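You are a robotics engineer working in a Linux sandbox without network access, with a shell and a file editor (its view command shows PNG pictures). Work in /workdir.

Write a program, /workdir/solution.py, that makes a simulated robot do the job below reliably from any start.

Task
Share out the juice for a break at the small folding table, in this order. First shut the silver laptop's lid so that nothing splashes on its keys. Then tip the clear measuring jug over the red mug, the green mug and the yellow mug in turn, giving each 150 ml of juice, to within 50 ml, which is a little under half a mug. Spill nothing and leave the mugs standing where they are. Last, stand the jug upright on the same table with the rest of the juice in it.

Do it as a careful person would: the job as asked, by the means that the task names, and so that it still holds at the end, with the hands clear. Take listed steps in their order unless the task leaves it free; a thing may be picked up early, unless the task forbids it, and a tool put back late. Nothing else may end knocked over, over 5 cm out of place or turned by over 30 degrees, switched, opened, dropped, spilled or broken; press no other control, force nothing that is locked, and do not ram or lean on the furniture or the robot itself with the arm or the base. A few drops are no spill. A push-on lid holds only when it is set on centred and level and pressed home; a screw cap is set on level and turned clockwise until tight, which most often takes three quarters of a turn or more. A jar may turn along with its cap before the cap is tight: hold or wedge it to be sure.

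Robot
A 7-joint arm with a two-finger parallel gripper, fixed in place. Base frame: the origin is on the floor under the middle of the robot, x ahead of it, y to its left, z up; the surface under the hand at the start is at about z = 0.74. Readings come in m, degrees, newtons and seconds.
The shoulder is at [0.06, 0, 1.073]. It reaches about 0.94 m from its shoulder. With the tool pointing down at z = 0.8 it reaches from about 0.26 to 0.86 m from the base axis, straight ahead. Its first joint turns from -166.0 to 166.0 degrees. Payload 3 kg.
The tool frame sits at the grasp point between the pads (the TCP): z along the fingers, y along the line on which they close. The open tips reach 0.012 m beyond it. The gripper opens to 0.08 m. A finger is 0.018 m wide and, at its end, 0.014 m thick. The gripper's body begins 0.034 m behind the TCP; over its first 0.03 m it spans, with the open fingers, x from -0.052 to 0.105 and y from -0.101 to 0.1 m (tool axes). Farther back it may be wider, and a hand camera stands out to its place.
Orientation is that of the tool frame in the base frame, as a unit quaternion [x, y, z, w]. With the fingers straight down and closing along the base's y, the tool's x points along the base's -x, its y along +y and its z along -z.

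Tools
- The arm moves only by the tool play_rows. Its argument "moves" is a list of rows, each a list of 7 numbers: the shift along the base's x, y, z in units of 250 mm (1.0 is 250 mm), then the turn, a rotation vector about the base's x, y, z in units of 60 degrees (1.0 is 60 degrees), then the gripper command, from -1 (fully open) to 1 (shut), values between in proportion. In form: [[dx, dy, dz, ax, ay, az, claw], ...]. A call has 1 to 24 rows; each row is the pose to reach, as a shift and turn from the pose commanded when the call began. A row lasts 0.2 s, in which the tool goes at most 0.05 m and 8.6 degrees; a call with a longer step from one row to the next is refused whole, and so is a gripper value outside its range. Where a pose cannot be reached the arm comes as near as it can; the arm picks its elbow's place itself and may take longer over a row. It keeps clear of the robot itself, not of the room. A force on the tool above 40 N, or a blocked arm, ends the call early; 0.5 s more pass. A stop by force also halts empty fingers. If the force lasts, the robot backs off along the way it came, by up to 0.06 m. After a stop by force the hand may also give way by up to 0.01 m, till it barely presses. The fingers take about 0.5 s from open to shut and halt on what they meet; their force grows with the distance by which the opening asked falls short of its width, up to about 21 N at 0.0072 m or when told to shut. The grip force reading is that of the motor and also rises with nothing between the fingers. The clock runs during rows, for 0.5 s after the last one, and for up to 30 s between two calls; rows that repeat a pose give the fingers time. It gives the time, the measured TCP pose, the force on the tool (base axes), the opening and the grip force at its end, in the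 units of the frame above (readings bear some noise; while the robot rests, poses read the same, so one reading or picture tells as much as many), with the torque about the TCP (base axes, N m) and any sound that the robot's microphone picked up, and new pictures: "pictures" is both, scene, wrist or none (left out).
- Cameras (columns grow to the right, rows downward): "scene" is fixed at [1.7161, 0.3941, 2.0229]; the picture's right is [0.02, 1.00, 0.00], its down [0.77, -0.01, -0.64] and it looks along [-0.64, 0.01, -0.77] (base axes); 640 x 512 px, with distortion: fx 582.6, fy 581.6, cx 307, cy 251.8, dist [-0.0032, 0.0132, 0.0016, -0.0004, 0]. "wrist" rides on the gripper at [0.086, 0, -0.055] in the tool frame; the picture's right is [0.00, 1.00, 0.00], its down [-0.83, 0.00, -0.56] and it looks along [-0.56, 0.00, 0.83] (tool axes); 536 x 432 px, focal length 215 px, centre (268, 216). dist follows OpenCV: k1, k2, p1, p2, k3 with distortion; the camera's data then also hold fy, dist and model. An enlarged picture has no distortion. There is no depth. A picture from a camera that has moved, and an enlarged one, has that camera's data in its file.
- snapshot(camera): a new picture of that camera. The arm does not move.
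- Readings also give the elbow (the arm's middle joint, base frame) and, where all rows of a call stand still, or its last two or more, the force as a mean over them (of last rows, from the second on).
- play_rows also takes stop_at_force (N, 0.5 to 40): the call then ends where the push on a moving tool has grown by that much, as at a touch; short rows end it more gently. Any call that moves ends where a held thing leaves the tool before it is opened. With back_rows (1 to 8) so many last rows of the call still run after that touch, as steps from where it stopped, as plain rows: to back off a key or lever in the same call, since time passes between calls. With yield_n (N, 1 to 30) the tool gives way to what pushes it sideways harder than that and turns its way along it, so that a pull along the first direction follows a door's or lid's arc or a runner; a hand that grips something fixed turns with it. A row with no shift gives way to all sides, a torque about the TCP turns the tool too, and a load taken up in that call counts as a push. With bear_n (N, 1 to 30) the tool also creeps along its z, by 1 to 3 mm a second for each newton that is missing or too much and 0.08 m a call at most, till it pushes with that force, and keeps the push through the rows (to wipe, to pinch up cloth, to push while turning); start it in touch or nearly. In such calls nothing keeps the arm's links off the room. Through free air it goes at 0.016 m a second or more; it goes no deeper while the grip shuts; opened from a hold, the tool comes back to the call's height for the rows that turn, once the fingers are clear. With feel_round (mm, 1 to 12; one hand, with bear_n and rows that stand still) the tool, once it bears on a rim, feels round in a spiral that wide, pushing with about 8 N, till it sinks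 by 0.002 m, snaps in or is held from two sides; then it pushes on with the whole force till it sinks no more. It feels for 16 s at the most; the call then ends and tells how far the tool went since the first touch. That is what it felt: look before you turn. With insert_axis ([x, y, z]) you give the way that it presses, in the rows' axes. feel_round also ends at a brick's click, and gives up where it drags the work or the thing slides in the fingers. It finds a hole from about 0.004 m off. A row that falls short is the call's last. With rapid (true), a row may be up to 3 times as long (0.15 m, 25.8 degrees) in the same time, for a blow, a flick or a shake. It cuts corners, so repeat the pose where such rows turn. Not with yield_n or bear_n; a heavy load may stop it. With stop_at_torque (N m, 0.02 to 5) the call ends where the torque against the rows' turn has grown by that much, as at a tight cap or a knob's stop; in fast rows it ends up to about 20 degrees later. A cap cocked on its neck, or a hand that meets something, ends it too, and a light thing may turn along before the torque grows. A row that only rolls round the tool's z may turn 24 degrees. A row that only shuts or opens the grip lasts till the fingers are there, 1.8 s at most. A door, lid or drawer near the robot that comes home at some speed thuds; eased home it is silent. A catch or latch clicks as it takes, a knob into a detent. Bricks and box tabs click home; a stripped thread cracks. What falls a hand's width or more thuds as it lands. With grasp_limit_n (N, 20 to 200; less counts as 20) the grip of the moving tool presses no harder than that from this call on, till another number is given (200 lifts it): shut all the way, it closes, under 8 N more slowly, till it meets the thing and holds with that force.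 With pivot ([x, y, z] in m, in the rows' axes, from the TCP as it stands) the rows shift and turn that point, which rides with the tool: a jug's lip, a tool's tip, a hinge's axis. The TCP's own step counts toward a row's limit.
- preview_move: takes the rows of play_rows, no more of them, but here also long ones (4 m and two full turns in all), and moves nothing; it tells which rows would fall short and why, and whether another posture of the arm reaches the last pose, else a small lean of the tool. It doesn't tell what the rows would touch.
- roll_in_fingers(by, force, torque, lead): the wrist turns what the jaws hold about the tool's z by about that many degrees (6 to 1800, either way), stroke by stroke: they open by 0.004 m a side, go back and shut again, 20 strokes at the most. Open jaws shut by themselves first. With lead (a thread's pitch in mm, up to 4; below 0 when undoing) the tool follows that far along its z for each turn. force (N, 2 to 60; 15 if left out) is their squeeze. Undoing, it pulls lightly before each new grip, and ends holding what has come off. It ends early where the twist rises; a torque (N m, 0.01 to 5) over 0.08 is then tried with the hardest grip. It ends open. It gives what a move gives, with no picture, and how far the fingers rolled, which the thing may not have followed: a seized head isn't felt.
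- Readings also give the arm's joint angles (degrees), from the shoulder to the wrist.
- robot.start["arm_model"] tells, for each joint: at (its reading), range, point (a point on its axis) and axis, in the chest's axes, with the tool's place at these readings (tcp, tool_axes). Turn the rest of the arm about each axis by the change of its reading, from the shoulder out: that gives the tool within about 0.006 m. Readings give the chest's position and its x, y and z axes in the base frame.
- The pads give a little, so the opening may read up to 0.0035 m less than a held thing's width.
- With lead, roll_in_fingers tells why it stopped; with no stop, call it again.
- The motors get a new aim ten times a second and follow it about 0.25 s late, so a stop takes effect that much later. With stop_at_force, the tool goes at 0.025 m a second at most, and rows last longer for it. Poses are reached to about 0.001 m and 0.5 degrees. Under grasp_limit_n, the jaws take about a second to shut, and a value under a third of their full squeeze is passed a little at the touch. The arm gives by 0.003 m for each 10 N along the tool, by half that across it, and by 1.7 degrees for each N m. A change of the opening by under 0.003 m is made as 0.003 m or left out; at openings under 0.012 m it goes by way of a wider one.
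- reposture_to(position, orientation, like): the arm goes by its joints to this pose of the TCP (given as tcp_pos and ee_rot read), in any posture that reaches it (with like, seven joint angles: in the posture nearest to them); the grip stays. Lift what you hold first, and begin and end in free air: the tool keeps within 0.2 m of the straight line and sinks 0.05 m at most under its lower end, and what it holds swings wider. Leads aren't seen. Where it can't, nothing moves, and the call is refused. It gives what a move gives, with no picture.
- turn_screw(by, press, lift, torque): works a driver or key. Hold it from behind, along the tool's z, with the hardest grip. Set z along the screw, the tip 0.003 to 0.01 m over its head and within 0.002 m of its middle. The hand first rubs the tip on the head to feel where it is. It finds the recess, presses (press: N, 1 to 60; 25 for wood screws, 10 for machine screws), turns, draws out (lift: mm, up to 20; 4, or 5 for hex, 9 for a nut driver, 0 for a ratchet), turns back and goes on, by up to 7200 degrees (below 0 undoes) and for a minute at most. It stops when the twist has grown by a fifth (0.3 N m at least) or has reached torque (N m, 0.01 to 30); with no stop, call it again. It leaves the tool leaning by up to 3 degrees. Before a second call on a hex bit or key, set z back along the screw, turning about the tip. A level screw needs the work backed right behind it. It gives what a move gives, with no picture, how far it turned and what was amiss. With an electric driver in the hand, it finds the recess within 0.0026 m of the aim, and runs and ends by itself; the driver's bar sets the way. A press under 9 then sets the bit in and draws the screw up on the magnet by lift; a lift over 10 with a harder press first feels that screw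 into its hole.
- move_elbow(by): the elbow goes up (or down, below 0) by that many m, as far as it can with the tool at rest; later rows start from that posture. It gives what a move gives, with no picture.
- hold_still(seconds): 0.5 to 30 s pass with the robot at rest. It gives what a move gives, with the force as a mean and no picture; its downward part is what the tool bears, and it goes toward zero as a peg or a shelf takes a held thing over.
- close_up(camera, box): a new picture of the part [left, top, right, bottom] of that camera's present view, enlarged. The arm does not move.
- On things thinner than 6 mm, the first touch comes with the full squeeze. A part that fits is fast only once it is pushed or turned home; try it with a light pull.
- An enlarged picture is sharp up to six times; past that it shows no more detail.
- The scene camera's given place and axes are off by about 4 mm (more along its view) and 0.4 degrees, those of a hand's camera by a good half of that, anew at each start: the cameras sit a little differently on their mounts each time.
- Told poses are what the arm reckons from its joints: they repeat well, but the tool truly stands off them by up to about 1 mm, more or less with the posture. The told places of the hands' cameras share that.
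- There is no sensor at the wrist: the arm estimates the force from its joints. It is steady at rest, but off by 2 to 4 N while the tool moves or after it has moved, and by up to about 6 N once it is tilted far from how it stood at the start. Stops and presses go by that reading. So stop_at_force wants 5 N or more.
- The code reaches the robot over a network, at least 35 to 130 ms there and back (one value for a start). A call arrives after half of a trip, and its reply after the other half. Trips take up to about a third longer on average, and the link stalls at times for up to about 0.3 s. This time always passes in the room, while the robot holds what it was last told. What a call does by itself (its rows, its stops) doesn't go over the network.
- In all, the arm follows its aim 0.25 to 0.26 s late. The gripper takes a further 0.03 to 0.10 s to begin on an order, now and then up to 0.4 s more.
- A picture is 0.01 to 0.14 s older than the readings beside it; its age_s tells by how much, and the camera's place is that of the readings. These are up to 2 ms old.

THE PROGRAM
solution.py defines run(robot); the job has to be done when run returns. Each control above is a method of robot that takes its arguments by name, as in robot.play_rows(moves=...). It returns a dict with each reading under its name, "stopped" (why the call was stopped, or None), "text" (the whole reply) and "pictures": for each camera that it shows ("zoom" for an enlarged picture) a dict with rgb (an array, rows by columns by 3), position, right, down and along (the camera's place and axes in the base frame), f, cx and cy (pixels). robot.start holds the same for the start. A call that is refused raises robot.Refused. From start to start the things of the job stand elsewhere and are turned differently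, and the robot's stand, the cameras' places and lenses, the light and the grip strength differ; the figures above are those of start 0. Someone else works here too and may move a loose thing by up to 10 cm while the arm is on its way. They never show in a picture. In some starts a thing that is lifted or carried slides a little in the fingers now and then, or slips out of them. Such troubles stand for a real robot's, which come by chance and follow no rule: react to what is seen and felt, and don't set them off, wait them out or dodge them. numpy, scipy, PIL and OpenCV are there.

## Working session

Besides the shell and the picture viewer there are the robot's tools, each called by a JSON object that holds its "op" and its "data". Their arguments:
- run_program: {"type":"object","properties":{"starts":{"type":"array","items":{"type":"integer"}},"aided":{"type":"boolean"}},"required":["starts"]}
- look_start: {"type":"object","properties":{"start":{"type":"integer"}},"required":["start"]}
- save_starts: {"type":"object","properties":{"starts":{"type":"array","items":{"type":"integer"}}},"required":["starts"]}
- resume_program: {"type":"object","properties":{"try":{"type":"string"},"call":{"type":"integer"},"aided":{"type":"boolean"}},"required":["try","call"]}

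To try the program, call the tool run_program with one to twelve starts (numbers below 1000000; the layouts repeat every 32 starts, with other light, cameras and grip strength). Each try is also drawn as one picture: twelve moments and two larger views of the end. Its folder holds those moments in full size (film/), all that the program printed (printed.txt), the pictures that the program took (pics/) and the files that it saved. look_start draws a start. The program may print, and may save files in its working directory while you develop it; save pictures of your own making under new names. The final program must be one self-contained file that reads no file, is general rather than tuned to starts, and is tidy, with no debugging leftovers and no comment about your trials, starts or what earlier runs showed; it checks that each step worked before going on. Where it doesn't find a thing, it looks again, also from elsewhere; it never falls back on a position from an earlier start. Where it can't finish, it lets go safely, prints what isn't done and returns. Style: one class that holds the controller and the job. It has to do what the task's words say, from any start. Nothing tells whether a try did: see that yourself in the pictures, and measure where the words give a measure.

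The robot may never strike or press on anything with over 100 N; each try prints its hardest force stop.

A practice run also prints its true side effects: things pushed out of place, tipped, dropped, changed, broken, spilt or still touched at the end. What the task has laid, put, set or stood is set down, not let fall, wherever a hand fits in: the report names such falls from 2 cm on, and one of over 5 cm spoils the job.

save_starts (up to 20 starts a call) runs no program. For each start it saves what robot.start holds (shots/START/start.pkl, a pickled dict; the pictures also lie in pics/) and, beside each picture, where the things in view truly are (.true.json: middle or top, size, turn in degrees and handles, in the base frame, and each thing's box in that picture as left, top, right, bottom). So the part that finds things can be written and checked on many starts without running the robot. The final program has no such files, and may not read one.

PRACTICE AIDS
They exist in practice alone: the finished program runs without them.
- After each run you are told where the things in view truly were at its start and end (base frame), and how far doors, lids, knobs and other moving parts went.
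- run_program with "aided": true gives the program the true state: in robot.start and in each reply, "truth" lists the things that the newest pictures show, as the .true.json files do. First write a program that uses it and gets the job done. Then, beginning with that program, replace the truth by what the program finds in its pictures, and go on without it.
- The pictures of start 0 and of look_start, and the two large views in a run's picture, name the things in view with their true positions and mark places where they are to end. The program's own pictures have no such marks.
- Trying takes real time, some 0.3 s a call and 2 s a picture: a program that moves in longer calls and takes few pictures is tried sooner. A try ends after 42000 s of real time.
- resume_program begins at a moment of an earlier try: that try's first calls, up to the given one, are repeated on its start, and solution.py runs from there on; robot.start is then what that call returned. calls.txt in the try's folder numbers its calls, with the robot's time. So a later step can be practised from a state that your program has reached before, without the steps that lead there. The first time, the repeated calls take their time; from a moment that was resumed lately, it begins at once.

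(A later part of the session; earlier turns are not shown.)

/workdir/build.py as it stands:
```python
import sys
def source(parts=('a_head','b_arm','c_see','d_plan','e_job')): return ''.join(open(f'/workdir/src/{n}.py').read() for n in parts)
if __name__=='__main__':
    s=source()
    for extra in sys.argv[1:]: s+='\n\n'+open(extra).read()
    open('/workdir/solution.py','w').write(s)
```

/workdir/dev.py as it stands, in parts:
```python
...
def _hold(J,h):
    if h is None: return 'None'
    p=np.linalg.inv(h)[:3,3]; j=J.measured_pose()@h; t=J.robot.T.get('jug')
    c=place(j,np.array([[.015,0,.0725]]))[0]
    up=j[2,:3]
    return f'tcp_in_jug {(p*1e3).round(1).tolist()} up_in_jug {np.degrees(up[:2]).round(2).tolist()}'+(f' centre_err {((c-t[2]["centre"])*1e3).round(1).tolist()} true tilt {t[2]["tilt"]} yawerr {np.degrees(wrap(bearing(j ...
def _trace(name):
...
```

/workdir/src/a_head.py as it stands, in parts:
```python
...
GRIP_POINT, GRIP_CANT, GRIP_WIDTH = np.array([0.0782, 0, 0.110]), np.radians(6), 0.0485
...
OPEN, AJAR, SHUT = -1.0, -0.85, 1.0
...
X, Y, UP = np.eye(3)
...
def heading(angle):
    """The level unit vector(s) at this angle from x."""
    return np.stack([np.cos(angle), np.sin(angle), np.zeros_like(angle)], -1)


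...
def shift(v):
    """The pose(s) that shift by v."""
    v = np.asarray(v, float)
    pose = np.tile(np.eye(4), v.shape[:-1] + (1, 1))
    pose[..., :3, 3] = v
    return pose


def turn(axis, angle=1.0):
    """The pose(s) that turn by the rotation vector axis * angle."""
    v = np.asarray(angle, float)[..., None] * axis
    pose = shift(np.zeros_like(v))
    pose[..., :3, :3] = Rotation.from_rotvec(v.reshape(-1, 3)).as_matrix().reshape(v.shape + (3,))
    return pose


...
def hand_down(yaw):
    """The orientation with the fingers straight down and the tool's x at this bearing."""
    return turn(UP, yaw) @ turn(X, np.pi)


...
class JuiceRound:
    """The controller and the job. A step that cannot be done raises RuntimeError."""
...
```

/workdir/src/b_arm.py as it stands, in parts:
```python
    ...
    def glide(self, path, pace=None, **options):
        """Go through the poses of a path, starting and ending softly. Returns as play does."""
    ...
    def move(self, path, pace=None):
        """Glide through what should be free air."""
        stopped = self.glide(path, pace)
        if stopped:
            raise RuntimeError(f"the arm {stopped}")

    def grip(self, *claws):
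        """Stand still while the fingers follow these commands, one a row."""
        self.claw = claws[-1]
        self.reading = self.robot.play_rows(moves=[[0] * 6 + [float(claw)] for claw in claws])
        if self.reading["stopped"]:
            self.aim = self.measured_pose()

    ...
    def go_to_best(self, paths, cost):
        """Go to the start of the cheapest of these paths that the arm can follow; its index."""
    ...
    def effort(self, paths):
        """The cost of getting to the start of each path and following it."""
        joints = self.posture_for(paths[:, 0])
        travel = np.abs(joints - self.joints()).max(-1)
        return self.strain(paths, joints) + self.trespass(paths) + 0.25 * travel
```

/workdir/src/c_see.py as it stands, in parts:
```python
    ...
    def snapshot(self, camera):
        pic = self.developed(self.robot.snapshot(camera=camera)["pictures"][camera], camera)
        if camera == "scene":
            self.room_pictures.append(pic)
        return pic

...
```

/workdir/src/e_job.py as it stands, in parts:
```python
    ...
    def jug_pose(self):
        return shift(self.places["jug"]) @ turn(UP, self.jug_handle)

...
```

```bash
cd /workdir; grep -v -E "fit_mug|fit_juice|moved_mugs|fit_jug_handle|refine_lap|jug_is_there.*True" runs/016_start7/log.txt | sed -E 's/np.float64//g; s/measure_slide\(\) -> /MS /; s/tcp_in_jug //; s/up_in_jug //; s/centre_err/ce/' | cut -c1-175 | sed -n 8,150p
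```

```text
[13 17.3] measure_mug(yellow, [0.3002, 0.224, 0.74]) -> True ERR yellow [2.0, 0.5, 0.0] handlegap 0 n3 (0.2s)
[13 17.3] survey() -> None table 0.7404 ERR jug [0.9, 6.8, 0.4] handle -139.0 (5.5s)
[32 44.3] shut_laptop() -> None (1.2s)
[38 52.2] measure_jug([0.3442, 0.476, 0.7404]) -> True ERR jug [1.5, 0.6, 0.4] handle 0.3 juice 617.3498104429975 book None (0.9s)
[45 65.1] grip(-0.6500, -0.5000, -0.4000, -0.3000, -0.2000, -0.1000, -0.1000, 1.0000, 1.0000, 1.0000) -> None w 0.0485 F [-1.0, -0.8, 1.1] (0.0s)
[46 68.9] pick_up_jug() -> None (2.9s)
[47 68.9] MS 0.0004 [77.9, 0.0, 109.6] [-0.39, -0.64] ce [0.1, -0.3, 0.4] true tilt 1 yawerr -0.2 w 0.0488 (0.5s)
[51 73.0] mug_content(pic, [0.5154, 0.6024, 0.7401]) -> 0.0000 (0.0s)
[51 73.0] measure_mug(red, [0.5154, 0.6022, 0.7404]) -> True ERR red [-0.5, -1.7, 0.4] handlegap 0 n8 (0.2s)
[52 73.0] MS 0.0004 [77.9, 0.1, 109.6] [-0.03, -0.37] ce [0.1, -0.3, 0.8] true tilt 1 yawerr -0.9 w 0.0488 (0.5s)
[55 78.0] MS 0.0004 [77.9, -0.4, 110.1] [-0.14, -0.08] ce [-0.3, 1.1, 1.0] true tilt 1 yawerr -1.4 w 0.0481 (0.4s)
[57 81.5] MS 0.0010 [77.7, -0.9, 110.6] [34.86, -0.42] ce [0.5, 1.0, 1.0] true tilt 37 yawerr -1.5 w 0.0481 (0.5s)
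  tilted 60 88.9 37 [-2.4, 0.8, -5.6] 0.0471
[62 93.1] pour(red, 150.0000) -> None ((56.30348461818124), (0.0)) juice 617 bias 5.30 real 21:57:58 (2.5s)
[63 93.1] MS 0.0119 [78.0, -7.6, 119.1] [-0.02, -0.27] ce [0.6, 1.5, 1.3] true tilt 1 yawerr -1.6 w 0.0469 (0.5s)
[67 96.6] MS 0.0126 [77.8, -8.3, 119.5] [0.09, 0.45] ce [0.2, 1.0, 1.3] true tilt 2 yawerr -0.7 w 0.0469 (0.5s)
  STOP 69 stopped in row 10: the force on the tool changed by as much as was asked; the commanded pose now lies on the row's line, as far along as the tool got [0.1, -1.0, -4.
[70 103.1] grip(-0.8500, -0.8500) -> None w 0.0738 F [0.2, 0.3, 0.2] (0.0s)
[71 105.7] stand_jug() -> None ERR jug [1.3, 0.7, 0.4] handle -1.0 (0.7s)
[74 107.9] mug_content(pic, [0.5161, 0.6036, 0.7407]) -> 110.8577 (0.0s)
[74 107.9] measure_mug(red, [0.5154, 0.6024, 0.7404]) -> True ERR red [0.3, -0.4, 0.4] handlegap 0 n2 (0.2s)
[77 109.6] mug_content(pic, [0.5162, 0.6037, 0.7409]) -> 111.7961 (0.0s)
[77 109.6] measure_mug(red, [0.5161, 0.6036, 0.7404], (0.0400)) -> True ERR red [0.3, -0.4, 0.4] handlegap 0 n8 (0.2s)
[80 111.2] mug_content(pic, [0.5164, 0.6033, 0.7409]) -> 110.8577 (0.0s)
[80 111.2] measure_mug(red, [0.5162, 0.6037, 0.7404], (-0.0400)) -> True ERR red [0.5, -0.8, 0.4] handlegap 5 n1 (0.2s)
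[80 111.2] take_stock(red) -> None served {'red': (110.85766598775761), 'green': 0.0, 'yellow': 0.0} juice 506 bias 6.11 (0.7s)
[86 117.3] measure_jug([0.364, 0.4468, 0.7404]) -> True ERR jug [1.0, 0.4, 0.4] handle 0.4 juice 494.661192379847 book 506.4921444552399 (1.2s)
[93 131.3] grip(-0.6500, -0.5000, -0.4000, -0.3000, -0.2000, -0.1000, -0.1000, 1.0000, 1.0000, 1.0000) -> None w 0.0485 F [0.6, -1.1, 0.4] (0.0s)
  !! MOVED jug [0.363 0.446 0.74 ] -> [0.328 0.517 0.74 ] yaw 121->122.0 at call 94 t=134.0 tcp [0.3228, 0.5124, 0.8503]
  STOP 94 stopped in row 12: the held thing left the tool; the commanded pose is now the measured one [-0.1, -1.1, 1.8]
[95 135.4] grip(-0.8500, -0.8500) -> None w 0.0736 F [0.8, -0.1, 1.5] (0.1s)
[119 154.6] measure_jug([0.3637, 0.4466, 0.7404]) -> False ERR jug [35.8, -70.7, 0.4] handle -0.6 juice 494.661192379847 book 506.4921444552399 (1.2s)
[129 166.0] measure_jug([0.336, 0.5244, 0.7404]) -> True ERR jug [0.8, 1.3, 0.4] handle 0.5 juice 500.5831797975877 book 506.4921444552399 (1.2s)
[136 180.2] grip(-0.6500, -0.5000, -0.4000, -0.3000, -0.2000, -0.1000, -0.1000, 1.0000, 1.0000, 1.0000) -> None w 0.0485 F [0.9, -1.1, 0.8] (0.0s)
[137 184.0] pick_up_jug() -> None (8.7s)
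[138 184.0] MS 0.0030 [77.5, -1.2, 112.7] [-1.23, -0.03] ce [0.3, 0.9, -0.3] true tilt 2 yawerr 0.1 w 0.0481 (0.5s)
[142 188.8] mug_content(pic, [0.5149, 0.6019, 0.7402]) -> 94.9565 (0.0s)
[142 188.8] measure_mug(red, [0.5164, 0.6033, 0.7404]) -> True ERR red [-0.9, -2.2, 0.4] handlegap 0 n6 (0.2s)
[143 188.8] MS 0.0033 [77.6, -1.5, 112.9] [0.09, -0.06] ce [0.1, 0.1, 0.4] true tilt 0 yawerr 0.3 w 0.0481 (0.5s)
[146 195.4] MS 0.0031 [77.5, -1.6, 112.7] [-0.07, -0.08] ce [-0.3, 1.3, 0.7] true tilt 0 yawerr -0.1 w 0.0481 (0.5s)
[148 199.2] MS 0.0033 [77.3, -1.6, 112.8] [38.77, -0.14] ce [1.0, 0.2, 0.2] true tilt 43 yawerr 0.1 w 0.0481 (0.6s)
  tilted 151 206.6 43 [-4.3, -0.3, -7.4] 0.0476
[153 211.0] pour(red, 31.1423) -> None ((56.787245834933614), (0.0)) juice 506 bias 6.11 real 22:42:25 (2.5s)
[154 211.0] MS 0.0041 [77.5, -2.0, 113.6] [0.44, 0.12] ce [0.2, 1.2, 1.5] true tilt 1 yawerr -1.6 w 0.0476 (0.3s)
[157 215.4] mug_content(pic, [0.5156, 0.6023, 0.7398]) -> 178.3440 (0.0s)
[157 215.4] measure_mug(red, [0.5149, 0.6019, 0.7404]) -> True ERR red [-0.3, -1.8, 0.4] handlegap 0 n6 (0.2s)
[160 217.2] mug_content(pic, [0.5156, 0.6025, 0.7406]) -> 178.3440 (0.0s)
[160 217.2] measure_mug(red, [0.5156, 0.6023, 0.7404], (0.0400)) -> True ERR red [-0.3, -1.6, 0.4] handlegap 95 n2 (0.2s)
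[163 220.8] mug_content(pic, [0.5148, 0.6018, 0.7401]) -> 179.3070 (0.0s)
[163 220.8] measure_mug(red, [0.5156, 0.6025, 0.7404], (-0.0400)) -> True ERR red [-1.1, -2.3, 0.4] handlegap 0 n2 (0.2s)
[163 220.8] take_stock(red) -> None served {'red': (178.34398811458428), 'green': 0.0, 'yellow': 0.0} juice 439 bias 5.37 (0.6s)
[163 220.8] serve(red) -> None (21.9s)
[164 220.8] MS 0.0118 [77.9, -7.1, 119.4] [-0.31, 0.04] ce [0.2, -0.4, 1.9] true tilt 1 yawerr -0.2 w 0.0471 (0.3s)
[168 223.6] MS 0.0117 [77.8, -6.9, 119.4] [0.1, 0.3] ce [0.8, -0.4, 0.5] true tilt 1 yawerr 0.1 w 0.0471 (0.3s)
  STOP 170 stopped in row 11: the force on the tool changed by as much as was asked; the commanded pose now lies on the row's line, as far along as the tool got [-0.2, -1.4, -
[171 230.2] grip(-0.8500, -0.8500) -> None w 0.0741 F [0.8, -0.6, 0.5] (0.0s)
[172 232.8] stand_jug() -> None ERR jug [-0.2, -2.0, 0.4] handle 0.0 (0.5s)
[178 238.6] measure_jug([0.3659, 0.4485, 0.7404]) -> True ERR jug [0.9, 0.9, 0.4] handle 0.4 juice 427.16434227460087 book 439.0058223284132 (0.7s)
[185 252.3] grip(-0.6500, -0.5000, -0.4000, -0.3000, -0.2000, -0.1000, -0.1000, 1.0000, 1.0000, 1.0000) -> None w 0.0483 F [-1.0, -0.7, 0.8] (0.0s)
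[186 256.1] pick_up_jug() -> None (1.9s)
[187 256.1] MS 0.0005 [77.7, 0.5, 109.9] [-0.27, 0.27] ce [-0.3, 0.5, 0.5] true tilt 0 yawerr 0.3 w 0.0483 (0.3s)
[191 261.2] mug_content(pic, [0.5416, 0.2652, 0.74]) -> 0.0000 (0.0s)
[191 261.2] measure_mug(green, [0.5429, 0.2662, 0.7404]) -> True ERR green [0.2, 0.4, 0.4] handlegap 0 n3 (0.2s)
[192 261.2] MS 0.0007 [77.8, 0.7, 109.8] [0.17, -0.27] ce [0.9, -0.6, 0.3] true tilt 0 yawerr -0.1 w 0.0483 (0.4s)
[195 264.6] MS 0.0007 [77.6, 0.7, 110.0] [0.4, 0.05] ce [0.8, -0.1, -0.5] true tilt 1 yawerr -0.1 w 0.0483 (0.4s)
[197 268.6] MS 0.0007 [77.6, 0.7, 110.0] [41.23, -0.23] ce [1.5, 0.1, 0.5] true tilt 46 yawerr 0.2 w 0.0483 (0.4s)
  tilted 200 275.8 45 [-0.5, 1.1, -4.9] 0.0478
[202 280.4] pour(green, 150.0000) -> None ((63.915098201806146), (0.0)) juice 439 bias 5.37 real 22:53:33 (1.5s)
[203 280.4] MS 0.0026 [77.1, -0.7, 112.5] [-0.22, 0.59] ce [0.9, 0.4, -0.2] true tilt 1 yawerr -0.9 w 0.0478 (0.4s)
[206 282.6] mug_content(pic, [0.5417, 0.2653, 0.7401]) -> 138.2122 (0.0s)
[206 282.6] measure_mug(green, [0.5416, 0.2652, 0.7404]) -> True ERR green [0.3, 0.5, 0.4] handlegap 0 n3 (0.2s)
[206 282.6] take_stock(green) -> None served {'red': (178.34398811458428), 'green': (138.21220127478767), 'yellow': 0.0} juice 301 bias 5.64 (0.2s)
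[206 282.6] serve(green) -> None (5.7s)
[207 282.6] MS 0.0028 [77.3, -1.2, 112.5] [0.08, -0.19] ce [0.6, -0.0, -0.4] true tilt 0 yawerr -0.3 w 0.0478 (0.4s)
[212 290.5] mug_content(pic, [0.2885, 0.2227, 0.7388]) -> 0.0000 (0.0s)
[212 290.5] measure_mug(yellow, [0.2902, 0.2216, 0.7404]) -> True ERR yellow [0.2, 1.7, 0.4] handlegap 0 n3 (0.2s)
[213 290.5] MS 0.0072 [77.7, -4.6, 115.6] [0.58, -0.4] ce [0.2, 1.5, 0.6] true tilt 1 yawerr -1.2 w 0.0474 (0.4s)
[217 294.5] MS 0.0075 [77.9, -5.0, 115.7] [0.81, -0.05] ce [-1.0, 1.0, 0.1] true tilt 1 yawerr -0.5 w 0.0474 (0.3s)
  STOP 219 stopped in row 11: the force on the tool changed by as much as was asked; the commanded pose now lies on the row's line, as far along as the tool got [-0.3, -1.4, -
[220 301.0] grip(-0.8500, -0.8500) -> None w 0.0743 F [0.1, -0.2, 0.6] (0.0s)
[221 303.7] stand_jug() -> None ERR jug [0.5, 1.4, 0.4] handle -1.0 (0.5s)
[227 311.2] measure_jug([0.3644, 0.4471, 0.7404]) -> True ERR jug [1.2, 0.7, 0.4] handle -0.5 juice 269.39221104584504 book 300.79362105362554 (0.9s)
[234 323.0] grip(-0.6500, -0.5000, -0.4000, -0.3000, -0.2000, -0.1000, -0.1000, 1.0000, 1.0000, 1.0000) -> None w 0.0483 F [0.2, -1.0, 0.9] (0.0s)
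[235 326.8] pick_up_jug() -> None (1.7s)
[236 326.8] MS 0.0031 [78.0, 3.1, 109.9] [-0.47, -0.13] ce [-1.0, 1.6, -0.1] true tilt 0 yawerr -1.0 w 0.0483 (0.4s)
[240 329.8] mug_content(pic, [0.288, 0.2229, 0.7388]) -> 0.0000 (0.0s)
[240 329.8] measure_mug(yellow, [0.2885, 0.2227, 0.7404]) -> True ERR yellow [-0.3, 1.9, 0.4] handlegap 0 n3 (0.2s)
[241 329.8] MS 0.0030 [78.0, 2.9, 109.4] [0.14, 0.3] ce [-0.4, 2.1, 0.2] true tilt 1 yawerr -0.9 w 0.0483 (0.4s)
[244 335.4] MS 0.0088 [78.6, 7.4, 114.7] [-0.75, 0.09] ce [-1.9, 1.2, 0.4] true tilt 1 yawerr -0.7 w 0.0476 (0.4s)
[244 335.4] pour(yellow, 150.0000) -> None None juice 301 bias 5.64 real 22:55:13 (0.7s)
[245 335.4] MS 0.0088 [78.7, 7.4, 114.8] [-0.76, 0.12] ce [-1.8, 1.3, 0.4] true tilt 1 yawerr -0.8 w 0.0476 (0.4s)
[249 338.3] MS 0.0085 [78.8, 7.1, 114.7] [0.1, 0.01] ce [-1.6, 0.2, 0.1] true tilt 0 yawerr -0.0 w 0.0476 (0.4s)
  STOP 251 stopped in row 10: the force on the tool changed by as much as was asked; the commanded pose now lies on the row's line, as far along as the tool got [-0.2, 0.0, -1
[252 344.8] grip(-0.8500, -0.8500) -> None w 0.0736 F [0.2, -0.5, 1.6] (0.0s)
[253 347.4] stand_jug() -> None ERR jug [-2.5, 1.8, 0.4] handle 0.0 (0.6s)
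  short 254 row 8 (row 8: joint 2, 7 at its end (1 is at the shoulder); short by 0.004 m and 72.0 degrees; another posture of the arm reaches the last pose)
  short 255 row 7, 8 (row 7: joint 2, 7 at its end (1 is at the shoulder); short by 0.002 m and 71.0 degrees; another posture of the arm reaches the last pose)
  short 256 row 7, 8 (row 7: joint 2, 7 at its end (1 is at the shoulder); short by 0.002 m and 71.0 degrees; another posture of the arm reaches the last pose)
  short 257 row 6, 7, 8 (row 6: joint 2, 7 at its end (1 is at the shoulder); short by 0.001 m and 76.0 degrees; another posture of the arm reaches the last pose)
  short 258 row 6, 7, 8 (row 6: joint 2, 7 at its end (1 is at the shoulder); short by 0.001 m and 75.0 degrees; another posture of the arm reaches the last pose)
  short 259 row 6, 7, 8 (row 6: joint 2, 7 at its end (1 is at the shoulder); short by 0.001 m and 78.0 degrees; another posture of the arm reaches the last pose)
[266 357.9] measure_jug([0.364, 0.4468, 0.7404]) -> True ERR jug [1.2, 0.8, 0.4] handle 0.6 juice 268.1331032555872 book 300.79362105362554 (1.1s)
[273 369.8] grip(-0.6500, -0.5000, -0.4000, -0.3000, -0.2000, -0.1000, -0.1000, 1.0000, 1.0000, 1.0000) -> None w 0.0485 F [-0.2, -0.5, 0.1] (0.0s)
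[274 373.8] pick_up_jug() -> None (1.7s)
[275 373.8] MS 0.0004 [77.1, -0.2, 110.4] [-0.66, 0.29] ce [1.1, 0.2, -0.2] true tilt 1 yawerr 0.4 w 0.0485 (0.3s)
[279 376.7] mug_content(pic, [0.2901, 0.2198, 0.7401]) -> 0.0000 (0.0s)
[279 376.7] measure_mug(yellow, [0.288, 0.2229, 0.7404]) -> True ERR yellow [1.8, -1.2, 0.4] handlegap 0 n4 (0.2s)
[280 376.7] MS 0.0004 [77.1, -0.0, 110.4] [-0.44, -0.55] ce [0.6, -0.4, 0.7] true tilt 1 yawerr 0.3 w 0.0485 (0.4s)
[283 379.0] MS 0.0006 [77.1, 0.2, 110.5] [-0.43, -0.33] ce [0.4, -0.8, -0.0] true tilt 0 yawerr 0.6 w 0.0485 (0.4s)
[285 383.5] MS 0.0007 [77.1, 0.2, 110.7] [44.69, -0.19] ce [0.3, -0.5, 1.6] true tilt 51 yawerr 0.6 w 0.0483 (0.3s)
  tilted 288 390.7 50 [1.8, -0.5, -2.9] 0.0476
[290 396.1] pour(yellow, 150.0000) -> None ((71.29326650738534), (0.0)) juice 301 bias 5.64 real 22:59:56 (1.3s)
[291 396.1] MS 0.0104 [77.3, 9.6, 114.0] [-0.64, 0.51] ce [0.2, -0.3, 1.5] true tilt 1 yawerr -0.1 w 0.0469 (0.3s)
[295 398.6] MS 0.0104 [76.9, 8.1, 116.6] [-0.18, -1.45] ce [0.2, 0.1, -0.6] true tilt 2 yawerr 0.0 w 0.0469 (0.4s)
  STOP 296 stopped in row 8: the held thing left the tool; the commanded pose is now the measured one [-0.1, -0.3, -3.4]
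[296 402.0] stand_jug RAISED the arm stopped in row 8: the held thing left the tool; the commanded pose is now the measured one
[296 402.0] serve RAISED the arm stopped in row 8: the held thing left the tool; the commanded pose is now the measured one
[297 402.8] grip(1.0000) -> None w 0.0044 F [-0.6, -0.9, -3.9] (0.0s)
   299 heard: thud
[299 405.6] grip(-1.0000, -1.0000) -> None w 0.08 F [0.3, 0.2, 0.0] (0.0s)
[299 405.6] recover() -> None (0.0s)
[302 407.6] mug_content(pic, [0.2899, 0.2216, 0.7403]) -> 107.1073 (0.0s)
[302 407.6] measure_mug(yellow, [0.2901, 0.2198, 0.7404]) -> True ERR yellow [1.6, 0.6, 0.4] handlegap 0 n4 (0.2s)
[305 409.3] mug_content(pic, [0.29, 0.2214, 0.7401]) -> 108.0444 (0.0s)
[305 409.3] measure_mug(yellow, [0.2899, 0.2216, 0.7404], (0.0400)) -> True ERR yellow [1.8, 0.4, 0.4] handlegap 5 n1 (0.2s)
[308 410.9] mug_content(pic, [0.29, 0.2218, 0.7401]) -> 107.1073 (0.0s)
[308 410.9] measure_mug(yellow, [0.29, 0.2214, 0.7404], (-0.0400)) -> True ERR yellow [1.7, 0.8, 0.4] handlegap 0 n3 (0.2s)
[308 410.9] take_stock(yellow) -> None served {'red': (178.34398811458428), 'green': (138.21220127478767), 'yellow': (107.10731424270676)} juice 194 bias 6.85 (0.6s)
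[314 417.3] measure_jug([0.3677, 0.4458, 0.7404]) -> True ERR jug [0.9, 0.8, 0.4] handle 0.1 juice 163.06569491996055 book 193.68630681091878 (0.9s)
[321 430.0] grip(-0.6500, -0.5000, -0.4000, -0.3000, -0.2000, -0.1000, -0.1000, 1.0000, 1.0000, 1.0000) -> None w 0.0483 F [-1.6, -0.4, 0.0] (0.0s)
[322 433.8] pick_up_jug() -> None (1.5s)
[323 433.8] MS 0.0134 [78.2, 7.2, 121.2] [-1.25, -0.05] ce [-1.6, -0.4, 11.0] true tilt 2 yawerr -1.1 w 0.0462 (0.3s)
[327 436.3] MS 0.0219 [79.3, 5.5, 131.2] [-0.25, -0.03] ce [-1.1, 1.1, 1.6] true tilt 1 yawerr 0.3 w 0.0462 (0.4s)
  STOP 329 stopped in row 10: the force on the tool changed by as much as was asked; the commanded pose now lies on the row's line, as far along as the tool got [0.1, -0.2, -2
[330 442.8] grip(-0.8500, -0.8500) -> None w 0.0743 F [-0.7, 0.8, 0.6] (0.0s)
[331 445.4] stand_jug() -> None ERR jug [-0.3, 1.4, 0.4] handle 0.0 (0.6s)
[338 456.0] measure_jug([0.3647, 0.4474, 0.7404]) -> True ERR jug [0.9, -0.1, 0.4] handle 0.5 juice 159.53640658524228 book 193.68630681091878 (0.9s)
[345 469.8] grip(-0.6500, -0.5000, -0.4000, -0.3000, -0.2000, -0.1000, -0.1000, 1.0000, 1.0000, 1.0000) -> None w 0.0483 F [0.1, -0.3, 1.1] (0.0s)
[346 473.6] pick_up_jug() -> None (1.6s)
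[347 473.6] MS 0.0001 [77.8, 0.0, 110.1] [-0.37, -0.22] ce [-0.0, 0.6, 1.0] true tilt 0 yawerr 0.2 w 0.0483 (0.3s)
[351 476.5] mug_content(pic, [0.2875, 0.2226, 0.7387]) -> 103.3625 (0.0s)
[351 476.5] measure_mug(yellow, [0.29, 0.2218, 0.7404]) -> True ERR yellow [-0.7, 1.6, 0.4] handlegap 0 n3 (0.2s)
[352 476.5] MS 0.0007 [78.0, 0.7, 110.1] [-0.21, -0.43] ce [-0.6, 1.3, 1.1] true tilt 0 yawerr -0.2 w 0.0483 (0.3s)
```

```bash
cd /workdir; grep -v -E "fit_mug|fit_juice|moved_mugs|fit_jug_handle|refine_lap|jug_is_there.*True" runs/016_start8/log.txt | sed -E 's/np.float64//g; s/measure_slide\(\) -> /MS /; s/tcp_in_jug //; s/up_in_jug //; s/centre_err/ce/' | cut -c1-175 | sed -n 8,150p
```

```text
[13 16.7] measure_mug(yellow, [0.3479, 0.32, 0.74]) -> True ERR yellow [-0.4, -1.2, 0.0] handlegap 0 n3 (0.2s)
[13 16.7] survey() -> None table 0.7405 ERR jug [0.9, 5.0, 0.5] handle 94.0 (5.6s)
[30 39.8] shut_laptop() -> None (1.1s)
[36 49.8] measure_jug([0.3359, 0.7, 0.7405]) -> True ERR jug [-0.6, -1.2, 0.5] handle 0.2 juice 611.2703712890549 book None (1.0s)
[43 63.0] grip(-0.6500, -0.5000, -0.4000, -0.3000, -0.2000, -0.1000, -0.1000, 1.0000, 1.0000, 1.0000) -> None w 0.0483 F [1.3, 4.1, 1.9] (0.0s)
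  !! MOVED jug [0.335 0.694 0.74 ] -> [0.334 0.673 0.74 ] yaw -94->-95.0 at call 44 t=65.2 tcp [0.3295, 0.6163, 0.8507]
  STOP 44 stopped in row 10: the held thing left the tool; the commanded pose is now the measured one [0.0, 0.3, 0.8]
[45 66.5] grip(-0.8500, -0.8500) -> None w 0.0741 F [1.1, 1.9, -0.1] (0.1s)
[53 79.4] measure_jug([0.3345, 0.6938, 0.7405]) -> True ERR jug [0.6, -0.9, 0.5] handle -1.2 juice 603.5859603711531 book 611.2703712890549 (1.5s)
[60 93.5] grip(-0.6500, -0.5000, -0.4000, -0.3000, -0.2000, -0.1000, -0.1000, 1.0000, 1.0000, 1.0000) -> None w 0.0485 F [1.4, 1.6, 1.1] (0.0s)
[61 97.3] pick_up_jug() -> None (7.1s)
[62 97.3] MS 0.0056 [76.3, -3.5, 114.3] [-1.18, -0.39] ce [-0.8, -1.6, -0.1] true tilt 2 yawerr -0.7 w 0.0477 (0.5s)
[66 100.5] mug_content(pic, [0.5455, 0.5318, 0.7391]) -> 0.0000 (0.0s)
[66 100.5] measure_mug(red, [0.5462, 0.5332, 0.7405]) -> True ERR red [-0.5, -0.4, 0.5] handlegap 5 n1 (0.2s)
[67 100.5] MS 0.0057 [76.3, -3.7, 114.3] [-0.3, 0.35] ce [0.1, -1.9, -0.2] true tilt 2 yawerr -0.5 w 0.0477 (0.5s)
[70 103.7] MS 0.0114 [76.0, -6.5, 119.4] [-1.1, -0.07] ce [0.1, -1.7, 1.9] true tilt 1 yawerr -0.3 w 0.0473 (0.5s)
[70 103.7] pour(red, 150.0000) -> None None juice 611 bias 5.30 real 21:45:53 (0.8s)
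[71 103.7] MS 0.0116 [76.0, -6.4, 119.7] [-1.03, -0.03] ce [0.0, -1.7, 1.6] true tilt 1 yawerr -0.2 w 0.0473 (0.4s)
[75 107.2] MS 0.0117 [76.1, -6.5, 119.7] [-0.02, 0.11] ce [0.7, -1.5, 0.7] true tilt 1 yawerr 0.0 w 0.0473 (0.5s)
  STOP 77 stopped in row 10: the force on the tool changed by as much as was asked; the commanded pose now lies on the row's line, as far along as the tool got [0.5, 0.1, -4.6
[78 113.6] grip(-0.8500, -0.8500) -> None w 0.0741 F [1.5, 0.2, 0.9] (0.0s)
[79 116.2] stand_jug() -> None ERR jug [-0.3, -1.7, 0.5] handle -0.0 (0.6s)
  short 80 row 8 (row 8: joint 7 at its end (1 is at the shoulder); short by 0.005 m and 94.0 degrees; another posture of the arm reaches the last pose)
  short 81 row 7, 8 (row 7: joint 7 at its end (1 is at the shoulder); short by 0.003 m and 90.0 degrees; another posture of the arm reaches the last pose)
  short 82 row 7, 8 (row 7: joint 7 at its end (1 is at the shoulder); short by 0.003 m and 89.0 degrees; another posture of the arm reaches the last pose)
  short 83 row 6, 7, 8 (row 6: joint 7 at its end (1 is at the shoulder); short by 0.002 m and 91.0 degrees; another posture of the arm reaches the last pose)
  short 84 row 6, 7, 8 (row 6: joint 7 at its end (1 is at the shoulder); short by 0.003 m and 92.0 degrees; another posture of the arm reaches the last pose)
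  short 85 row 6, 7, 8 (row 6: joint 7 at its end (1 is at the shoulder); short by 0.002 m and 93.0 degrees; another posture of the arm reaches the last pose)
[92 126.1] measure_jug([0.3358, 0.6638, 0.7405]) -> True ERR jug [-0.1, -2.1, 0.5] handle 0.8 juice 600.7051586198144 book 611.2703712890549 (1.3s)
[99 138.9] grip(-0.6500, -0.5000, -0.4000, -0.3000, -0.2000, -0.1000, -0.1000, 1.0000, 1.0000, 1.0000) -> None w 0.0485 F [-0.8, 1.6, 0.7] (0.0s)
  !! MOVED jug [0.337 0.663 0.74 ] -> [0.355 0.652 0.74 ] yaw -29->-38.0 at call 100 t=141.7 tcp [0.4046, 0.6255, 0.851]
  STOP 100 stopped in row 11: the held thing left the tool; the commanded pose is now the measured one [-0.5, 0.3, 2.4]
[101 143.0] grip(-0.8500, -0.8500) -> None w 0.0739 F [-0.2, 1.0, 2.2] (0.1s)
[108 149.0] measure_jug([0.336, 0.6634, 0.7405]) -> True ERR jug [0.3, -0.1, 0.5] handle -0.0 juice 602.5810002690598 book 611.2703712890549 (1.2s)
[115 161.5] grip(-0.6500, -0.5000, -0.4000, -0.3000, -0.2000, -0.1000, -0.1000, 1.0000, 1.0000, 1.0000) -> None w 0.0485 F [0.5, 1.6, 4.2] (0.0s)
[116 165.3] pick_up_jug() -> None (7.3s)
[117 165.3] MS 0.0008 [78.3, -0.3, 110.7] [0.03, 0.11] ce [-0.7, 0.7, 0.0] true tilt 0 yawerr 0.3 w 0.0483 (0.5s)
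[121 167.3] mug_content(pic, [0.5461, 0.533, 0.7407]) -> 0.0000 (0.0s)
[121 167.3] measure_mug(red, [0.5455, 0.5318, 0.7405]) -> True ERR red [0.1, 0.8, 0.5] handlegap 0 n4 (0.2s)
[122 167.3] MS 0.0011 [78.1, -0.4, 111.1] [0.12, -0.07] ce [0.1, 0.3, -0.6] true tilt 0 yawerr 0.2 w 0.0483 (0.5s)
[125 170.2] MS 0.0012 [77.9, -0.5, 111.0] [0.03, 0.16] ce [0.1, 0.3, -0.6] true tilt 0 yawerr 0.3 w 0.0483 (0.5s)
[127 173.9] MS 0.0010 [77.8, -0.3, 110.9] [35.55, 0.1] ce [0.3, -0.1, 0.2] true tilt 38 yawerr -0.2 w 0.0483 (0.5s)
  tilted 130 181.0 39 [0.4, -0.5, -6.0] 0.0483
[132 185.3] pour(red, 150.0000) -> None ((56.55055294540934), (0.0)) juice 611 bias 5.30 real 22:23:59 (2.6s)
[133 185.3] MS 0.0009 [77.8, -0.0, 110.9] [0.29, 0.15] ce [0.3, 0.2, 0.2] true tilt 1 yawerr -0.0 w 0.0483 (0.5s)
[136 187.6] mug_content(pic, [0.5461, 0.5332, 0.7409]) -> 132.5289 (0.0s)
[136 187.6] measure_mug(red, [0.5461, 0.533, 0.7405]) -> True ERR red [0.1, 0.9, 0.5] handlegap 0 n4 (0.3s)
[136 187.6] take_stock(red) -> None served {'red': (132.52888440516014), 'green': 0.0, 'yellow': 0.0} juice 479 bias 5.66 (0.3s)
[136 187.6] serve(red) -> None (22.1s)
[137 187.6] MS 0.0011 [77.7, -0.2, 111.0] [0.09, 0.22] ce [-0.1, 0.4, 0.5] true tilt 0 yawerr -0.1 w 0.0483 (0.5s)
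[141 190.8] mug_content(pic, [0.3262, 0.4809, 0.741]) -> 0.0000 (0.0s)
[141 190.8] measure_mug(green, [0.3257, 0.4811, 0.7405]) -> True ERR green [-1.4, -1.0, 0.5] handlegap 0 n3 (0.2s)
[142 190.8] MS 0.0013 [77.6, -0.7, 111.1] [0.48, 0.15] ce [1.1, 0.6, -0.3] true tilt 1 yawerr 0.6 w 0.0483 (0.4s)
[145 194.0] MS 0.0010 [77.7, -0.4, 111.0] [-0.01, 0.3] ce [0.5, 0.0, -0.3] true tilt 0 yawerr -0.2 w 0.0483 (0.3s)
[147 197.5] MS 0.0011 [77.7, -0.6, 111.0] [39.91, 0.08] ce [0.4, 1.0, -0.7] true tilt 44 yawerr 0.1 w 0.0483 (0.4s)
  tilted 150 204.5 45 [1.3, -1.1, -4.4] 0.0483
[152 209.0] pour(green, 150.0000) -> None ((62.42093209225385), (0.0)) juice 479 bias 5.66 real 22:43:48 (1.8s)
[153 209.0] MS 0.0013 [77.6, -0.7, 111.1] [0.15, 0.25] ce [0.5, 0.3, -0.4] true tilt 1 yawerr -0.1 w 0.0483 (0.4s)
[156 211.7] mug_content(pic, [0.3263, 0.481, 0.7409]) -> 131.5829 (0.0s)
[156 211.7] measure_mug(green, [0.3262, 0.4809, 0.7405]) -> True ERR green [-1.3, -0.9, 0.5] handlegap 0 n3 (0.2s)
[156 211.7] take_stock(green) -> None served {'red': (132.52888440516014), 'green': (131.58287164625395), 'yellow': 0.0} juice 347 bias 6.06 (0.2s)
[156 211.7] serve(green) -> None (3.5s)
[157 211.7] MS 0.0018 [77.6, -1.2, 111.3] [0.6, -0.17] ce [1.1, 0.6, -0.1] true tilt 1 yawerr 0.1 w 0.0483 (0.4s)
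[161 215.7] mug_content(pic, [0.3502, 0.3109, 0.7414]) -> 0.0000 (0.0s)
[161 215.7] measure_mug(yellow, [0.35, 0.3112, 0.7405]) -> True ERR yellow [-0.2, -1.5, 0.5] handlegap 0 n3 (0.2s)
[162 215.7] MS 0.0015 [77.7, -1.0, 111.1] [0.22, 0.06] ce [0.7, -1.1, -0.3] true tilt 1 yawerr -0.4 w 0.0483 (0.3s)
[165 218.3] MS 0.0013 [77.7, -1.0, 110.9] [0.23, 0.05] ce [0.6, -0.5, -0.2] true tilt 1 yawerr 0.1 w 0.0483 (0.4s)
[167 222.3] MS 0.0015 [77.7, -1.1, 111.0] [43.76, -0.27] ce [1.2, -0.9, -0.5] true tilt 49 yawerr 0.0 w 0.0483 (0.4s)
  tilted 170 229.4 50 [-1.3, 2.7, -0.3] 0.0483
[172 234.1] pour(yellow, 150.0000) -> None ((69.1164904334137), (0.0)) juice 347 bias 6.06 real 22:53:12 (1.5s)
[173 234.1] MS 0.0014 [77.6, -1.0, 111.0] [0.13, -0.15] ce [0.6, -0.8, -0.2] true tilt 1 yawerr -0.2 w 0.0483 (0.4s)
[176 235.9] mug_content(pic, [0.35, 0.3106, 0.7412]) -> 122.1417 (0.0s)
[176 235.9] measure_mug(yellow, [0.3502, 0.3109, 0.7405]) -> True ERR yellow [-0.4, -1.8, 0.5] handlegap 0 n3 (0.2s)
[179 237.3] mug_content(pic, [0.3502, 0.3106, 0.7408]) -> 122.1417 (0.0s)
[179 237.3] measure_mug(yellow, [0.35, 0.3106, 0.7405], (0.0400)) -> True ERR yellow [-0.2, -1.9, 0.5] handlegap 0 n3 (0.2s)
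[182 238.8] mug_content(pic, [0.3502, 0.3107, 0.7409]) -> 121.1995 (0.0s)
[182 238.8] measure_mug(yellow, [0.3502, 0.3106, 0.7405], (-0.0400)) -> True ERR yellow [-0.2, -1.8, 0.5] handlegap 0 n3 (0.2s)
[182 238.8] take_stock(yellow) -> None served {'red': (132.52888440516014), 'green': (131.58287164625395), 'yellow': (122.14168722429413)} juice 225 bias 6.78 (0.6s)
[182 238.8] serve(yellow) -> None (3.4s)
[186 241.9] MS 0.0016 [77.6, -1.3, 111.0] [0.39, 0.09] ce [1.6, -0.6, -0.3] true tilt 1 yawerr 0.2 w 0.0483 (0.4s)
  STOP 188 stopped in row 11: the force on the tool changed by as much as was asked; the commanded pose now lies on the row's line, as far along as the tool got [0.8, 0.2, -1.
[189 248.3] grip(-0.8500, -0.8500) -> None w 0.0741 F [0.0, -0.5, 0.4] (0.0s)
[190 251.1] stand_jug() -> None ERR jug [1.5, -0.5, 0.5] handle 0.0 (0.5s)
[191 251.1] put_jug_back() -> None (0.6s)
extra red 191
[194 254.4] mug_content(pic, [0.5462, 0.5335, 0.7401]) -> 144.8584 (0.0s)
extra green 194
[197 256.8] mug_content(pic, [0.3266, 0.4823, 0.7395]) -> 132.5289 (0.0s)
extra yellow 197
[200 258.6] mug_content(pic, [0.3504, 0.3117, 0.7395]) -> 113.6740 (0.0s)
real 4994.141402006149 Wed Dec 30 22:54:05 2026
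```

```bash
cd /workdir; for s in 6 7 8 10 12 31 20 28 23 13; do echo "== $s"; grep -E "MS|measure_slide|pick_up_jug|left the tool|MOVED|heard|stand_jug|take_stock|short" runs/016_start$s/log.txt | python3 -c "
import sys,re
o=[];last=None
for l in sys.stdin:
    t=re.match(r'\[(\d+) ([\d.]+)\]',l)
    if 'measure_slide' in l and 'tcp_in' in l:
        v=re.search(r'tcp_in_jug \[(.*?)\]',l).group(1).split(','); w=re.search(r' w ([\d.]+)',l).group(1); y,z=float(v[1]),float(v[2])-110
        if last is None or abs(y-last[0])>1.5 or abs(z-last[1])>1.5: o.append(f'{float(t.group(2)):.0f}:({y:.0f},{z:.0f},{w[3:]})'); last=(y,z)
    elif 'pick_up_jug' in l: o.append(f'PICK@{float(t.group(2)):.0f}'); last=None
    elif 'stand_jug' in l: o.append(f'STAND@{float(t.group(2)):.0f}')
    elif 'take_stock' in l: o.append('stock')
    elif 'left the tool' in l and 'STOP' in l: o.append('LOST'+re.search(r'row (\d+)',l).group(1))
    elif 'heard' in l: o.append(l.strip())
    elif 'MOVED' in l: o.append('moved')
print(' '.join(o))
"; done; sed -n 40,48p runs/016_start8/calls.txt; ls runs/016_start8/film
```

```text
== 6
PICK@71 71:(0,1,484) 91:(1,7,478) 94:(2,12,478) STAND@103 stock PICK@126 126:(1,-0,484) 148:(1,4,478) stock 157:(0,7,478) 162:(2,10,478) STAND@170 PICK@192 192:(-0,0,481) stock 224:(-4,7,476) STAND@233
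== 7
PICK@69 69:(0,-0,488) 93:(-8,9,469) STAND@106 stock moved LOST12 PICK@184 184:(-1,3,481) stock 221:(-7,9,471) STAND@233 PICK@256 256:(0,-0,483) 280:(-1,2,478) stock 290:(-5,6,474) STAND@304 PICK@327 327:(3,-0,483) 335:(7,5,476) STAND@347 PICK@374 374:(-0,0,485) 396:(10,4,469) 399:(8,7,469) LOST8 STAND@402 299 heard: thud stock PICK@434 434:(7,11,462) 436:(6,21,462) STAND@445 PICK@474 474:(0,0,483) 498:(2,0,483) stock STAND@512
== 8
moved LOST10 PICK@97 97:(-4,4,477) 104:(-6,9,473) STAND@116 moved LOST11 PICK@165 165:(-0,1,483) stock stock stock STAND@251
== 10
PICK@95 95:(-1,0,486) 101:(2,0,486) stock 126:(-2,2,482) stock 155:(4,2,479) stock 181:(6,6,475) 183:(10,8,472) STAND@192 PICK@214 214:(-0,0,486) stock STAND@249
== 12
PICK@74 74:(-2,1,485) stock 109:(-1,5,479) 113:(-0,9,479) STAND@139 stock PICK@163 163:(0,1,483) 188:(-3,4,477) stock STAND@204
== 31
PICK@80 80:(4,5,476) STAND@94 PICK@115 115:(-0,0,488) 118:(1,3,488) 120:(2,1,488) stock 138:(4,3,48) stock 165:(8,8,472) STAND@178 PICK@199 199:(2,19,48) STAND@210 PICK@230 230:(-1,0,484) stock stock STAND@296
== 20
PICK@69 69:(0,-0,485) 92:(-0,1,48) stock 95:(1,6,478) 104:(4,8,475) STAND@118 PICK@139 139:(-0,0,483) 150:(1,6,48) stock 167:(3,5,48) 170:(1,12,478) STAND@182 moved LOST11 moved PICK@226 226:(-0,0,483) 248:(1,4,478) stock STAND@266
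== 28
PICK@90 90:(0,1,485) stock 129:(2,4,479) 138:(4,8,473) 143:(8,12,466) STAND@152 PICK@173 173:(-1,-0,483) 180:(-3,0,483) 196:(2,4,477) stock 203:(9,9,468) 208:(10,14,451) STAND@217 PICK@237 237:(-0,-0,483) stock STAND@280
== 23
PICK@70 70:(-1,0,486) 80:(-2,3,479) 92:(-3,6,475) stock 100:(-9,12,467) STAND@113 PICK@136 136:(-0,0,483) 147:(-3,2,479) stock 166:(2,3,479) stock 190:(-4,4,475) STAND@199
== 13
PICK@67 67:(0,0,485) stock 99:(1,7,48) STAND@115 PICK@138 138:(-1,3,48) stock 170:(2,8,478) STAND@183 PICK@209 209:(-0,5,48) stock STAND@245
40 56.4 s play_rows
41 56.4 s snapshot
42 59.8 s play_rows
43 63.0 s play_rows
44 65.2 s play_rows
45 66.5 s play_rows
46 67.7 s play_rows
47 67.7 s preview_move
48 71.5 s play_rows
00_0s.png
01_20s.png
02_40s.png
03_71s.png
04_94s.png
05_105s.png
06_129s.png
07_152s.png
08_174s.png
09_209s.png
10_235s.png
11_259s.png
```

View /workdir/runs/016_start8/film.png

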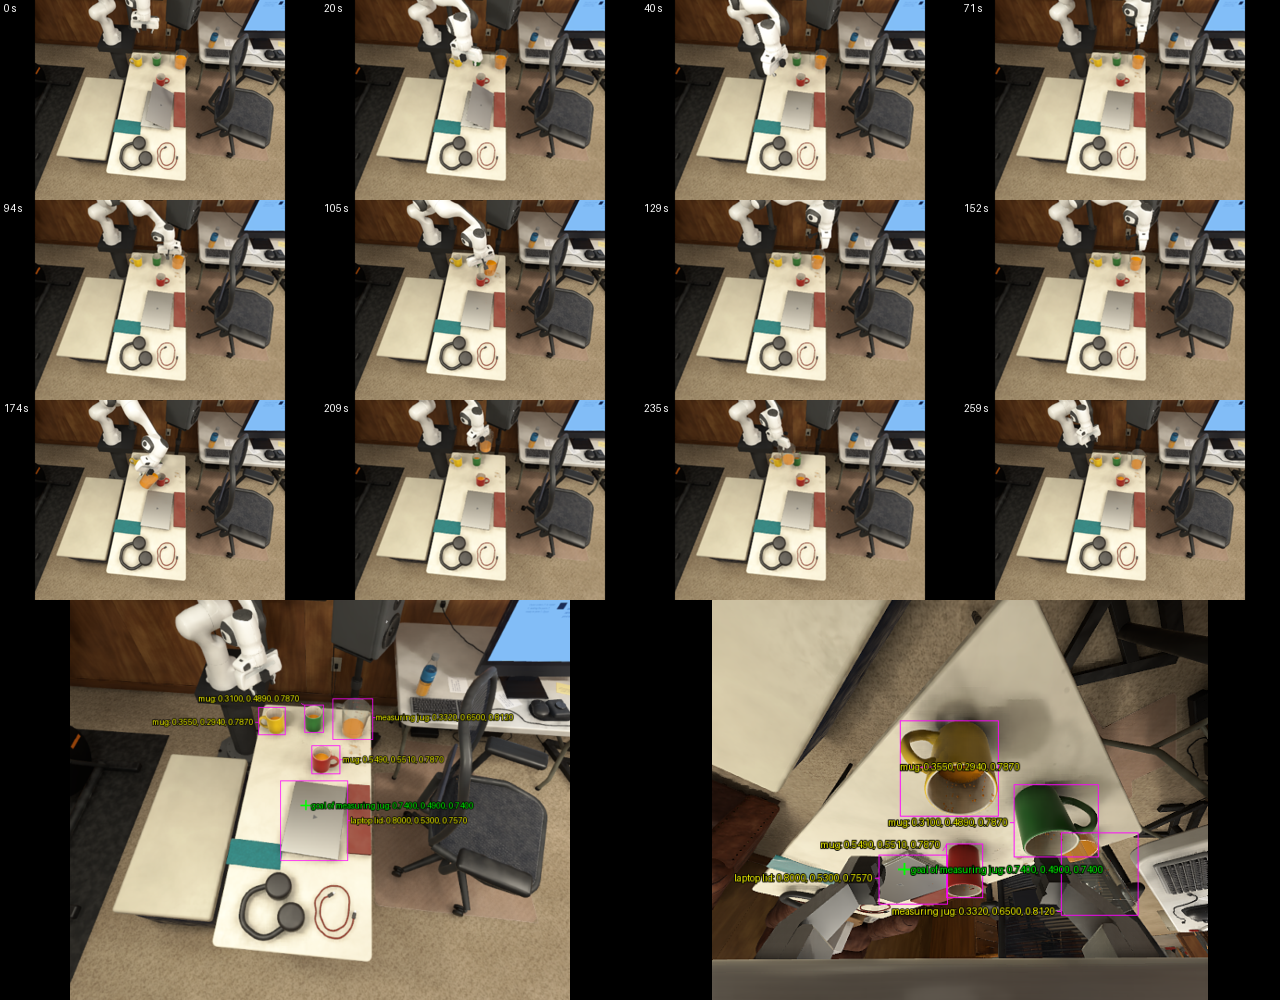

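```bash
cd /workdir; cat > exp2.py <<'EOF'
def run(robot):
    J=JuiceRound(robot); log=open('log.txt','w')
    def truth(o): return next((t for t in o.get('truth',[]) if t['name']=='measuring jug'),None)
    t=truth(robot.start); J.move(shift(max(0,1.05-J.aim[2,3])*UP)@J.aim)
    if t is None: t=truth(robot.snapshot(camera='scene'))
    first=True; side=None
    for attempt in range(9):
        t=truth(J.reading) or t
        if t['tilt']>5: print('tipped',t); return
        a=np.radians(t['yaw']); foot=np.r_[t['centre'][:2],.74]-.015*heading(a); J.places['jug']=foot; J.jug_handle=a
        J.on_table+=[foot+.3*X,foot+.3*Y,foot-.3*Y]
        G=J.jug_pose()@shift(GRIP_POINT)@turn(Y,GRIP_CANT)@hand_down(np.radians([90,-90])); J.claw=AJAR
        if side is None:
            paths=shift(np.outer([0.11,0.055,0,0.05],UP))@G[:,None]; side=J.go_to_best(paths,J.effort(paths)); J.move(paths[side,1])
        grasp=G[side]
        if J.aim[2,3]>grasp[2,3]+.02: J.move(shift(.055*UP)@grasp)
        J.glide(grasp,(.01,1.))
        J.grip(*(1-np.array([.066,.060,.056,.052,.048,.044,.044,.039,.039])/.04)); c0=np.array(truth(J.reading)['centre']); y0=truth(J.reading)['yaw']; f0=J.reading['wrist_force'][2]
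        line=f"t={J.reading['clock']:.0f} w{J.reading['grip_width']*1e3:.1f} g{J.reading['grasp_force']:.0f}"; w0=J.reading['grip_width']; bad=False
        for h in (.012,.026,.042,.06):
            st=J.glide(shift(h*UP)@grasp,(.004,1.)); t=truth(J.reading); d=(np.array(t['centre'])-c0)*1e3
            line+=f" | {h*1e3:.0f}: z{d[2]:.0f} xy{np.hypot(*d[:2]):.0f} t{t['tilt']} y{t['yaw']-y0:.0f} w{J.reading['grip_width']*1e3:.1f} g{J.reading['grasp_force']:.0f} F{J.reading['wrist_force'][2]-f0:.0f}"+(' STOP' if st else '')
            if st or h*1e3-d[2]>9 or J.reading['grip_width']<w0-.002: bad=True; break
        print(line,file=log,flush=True)
        if bad: print(line)
        drop=max(t['centre'][2]-c0[2],0)
        if drop>.012: J.glide(shift(-(drop-.008)*UP)@J.aim,(.01,1.)); drop=.008
        if drop>.001: J.glide(shift(-(drop+.002)*UP)@J.aim,(.003,1.),stop_at_force=6)
        J.grip(AJAR,AJAR)
        if bad: J.glide(shift(.06*UP)@grasp); t=truth(J.reading); print('  after',((np.array(t['centre'])-c0)*1e3).round(0),t['yaw']-y0,t['tilt'])
    J.glide(shift(.1*UP)@grasp)
EOF
python build.py exp2.py
```

```text
(no output)
```

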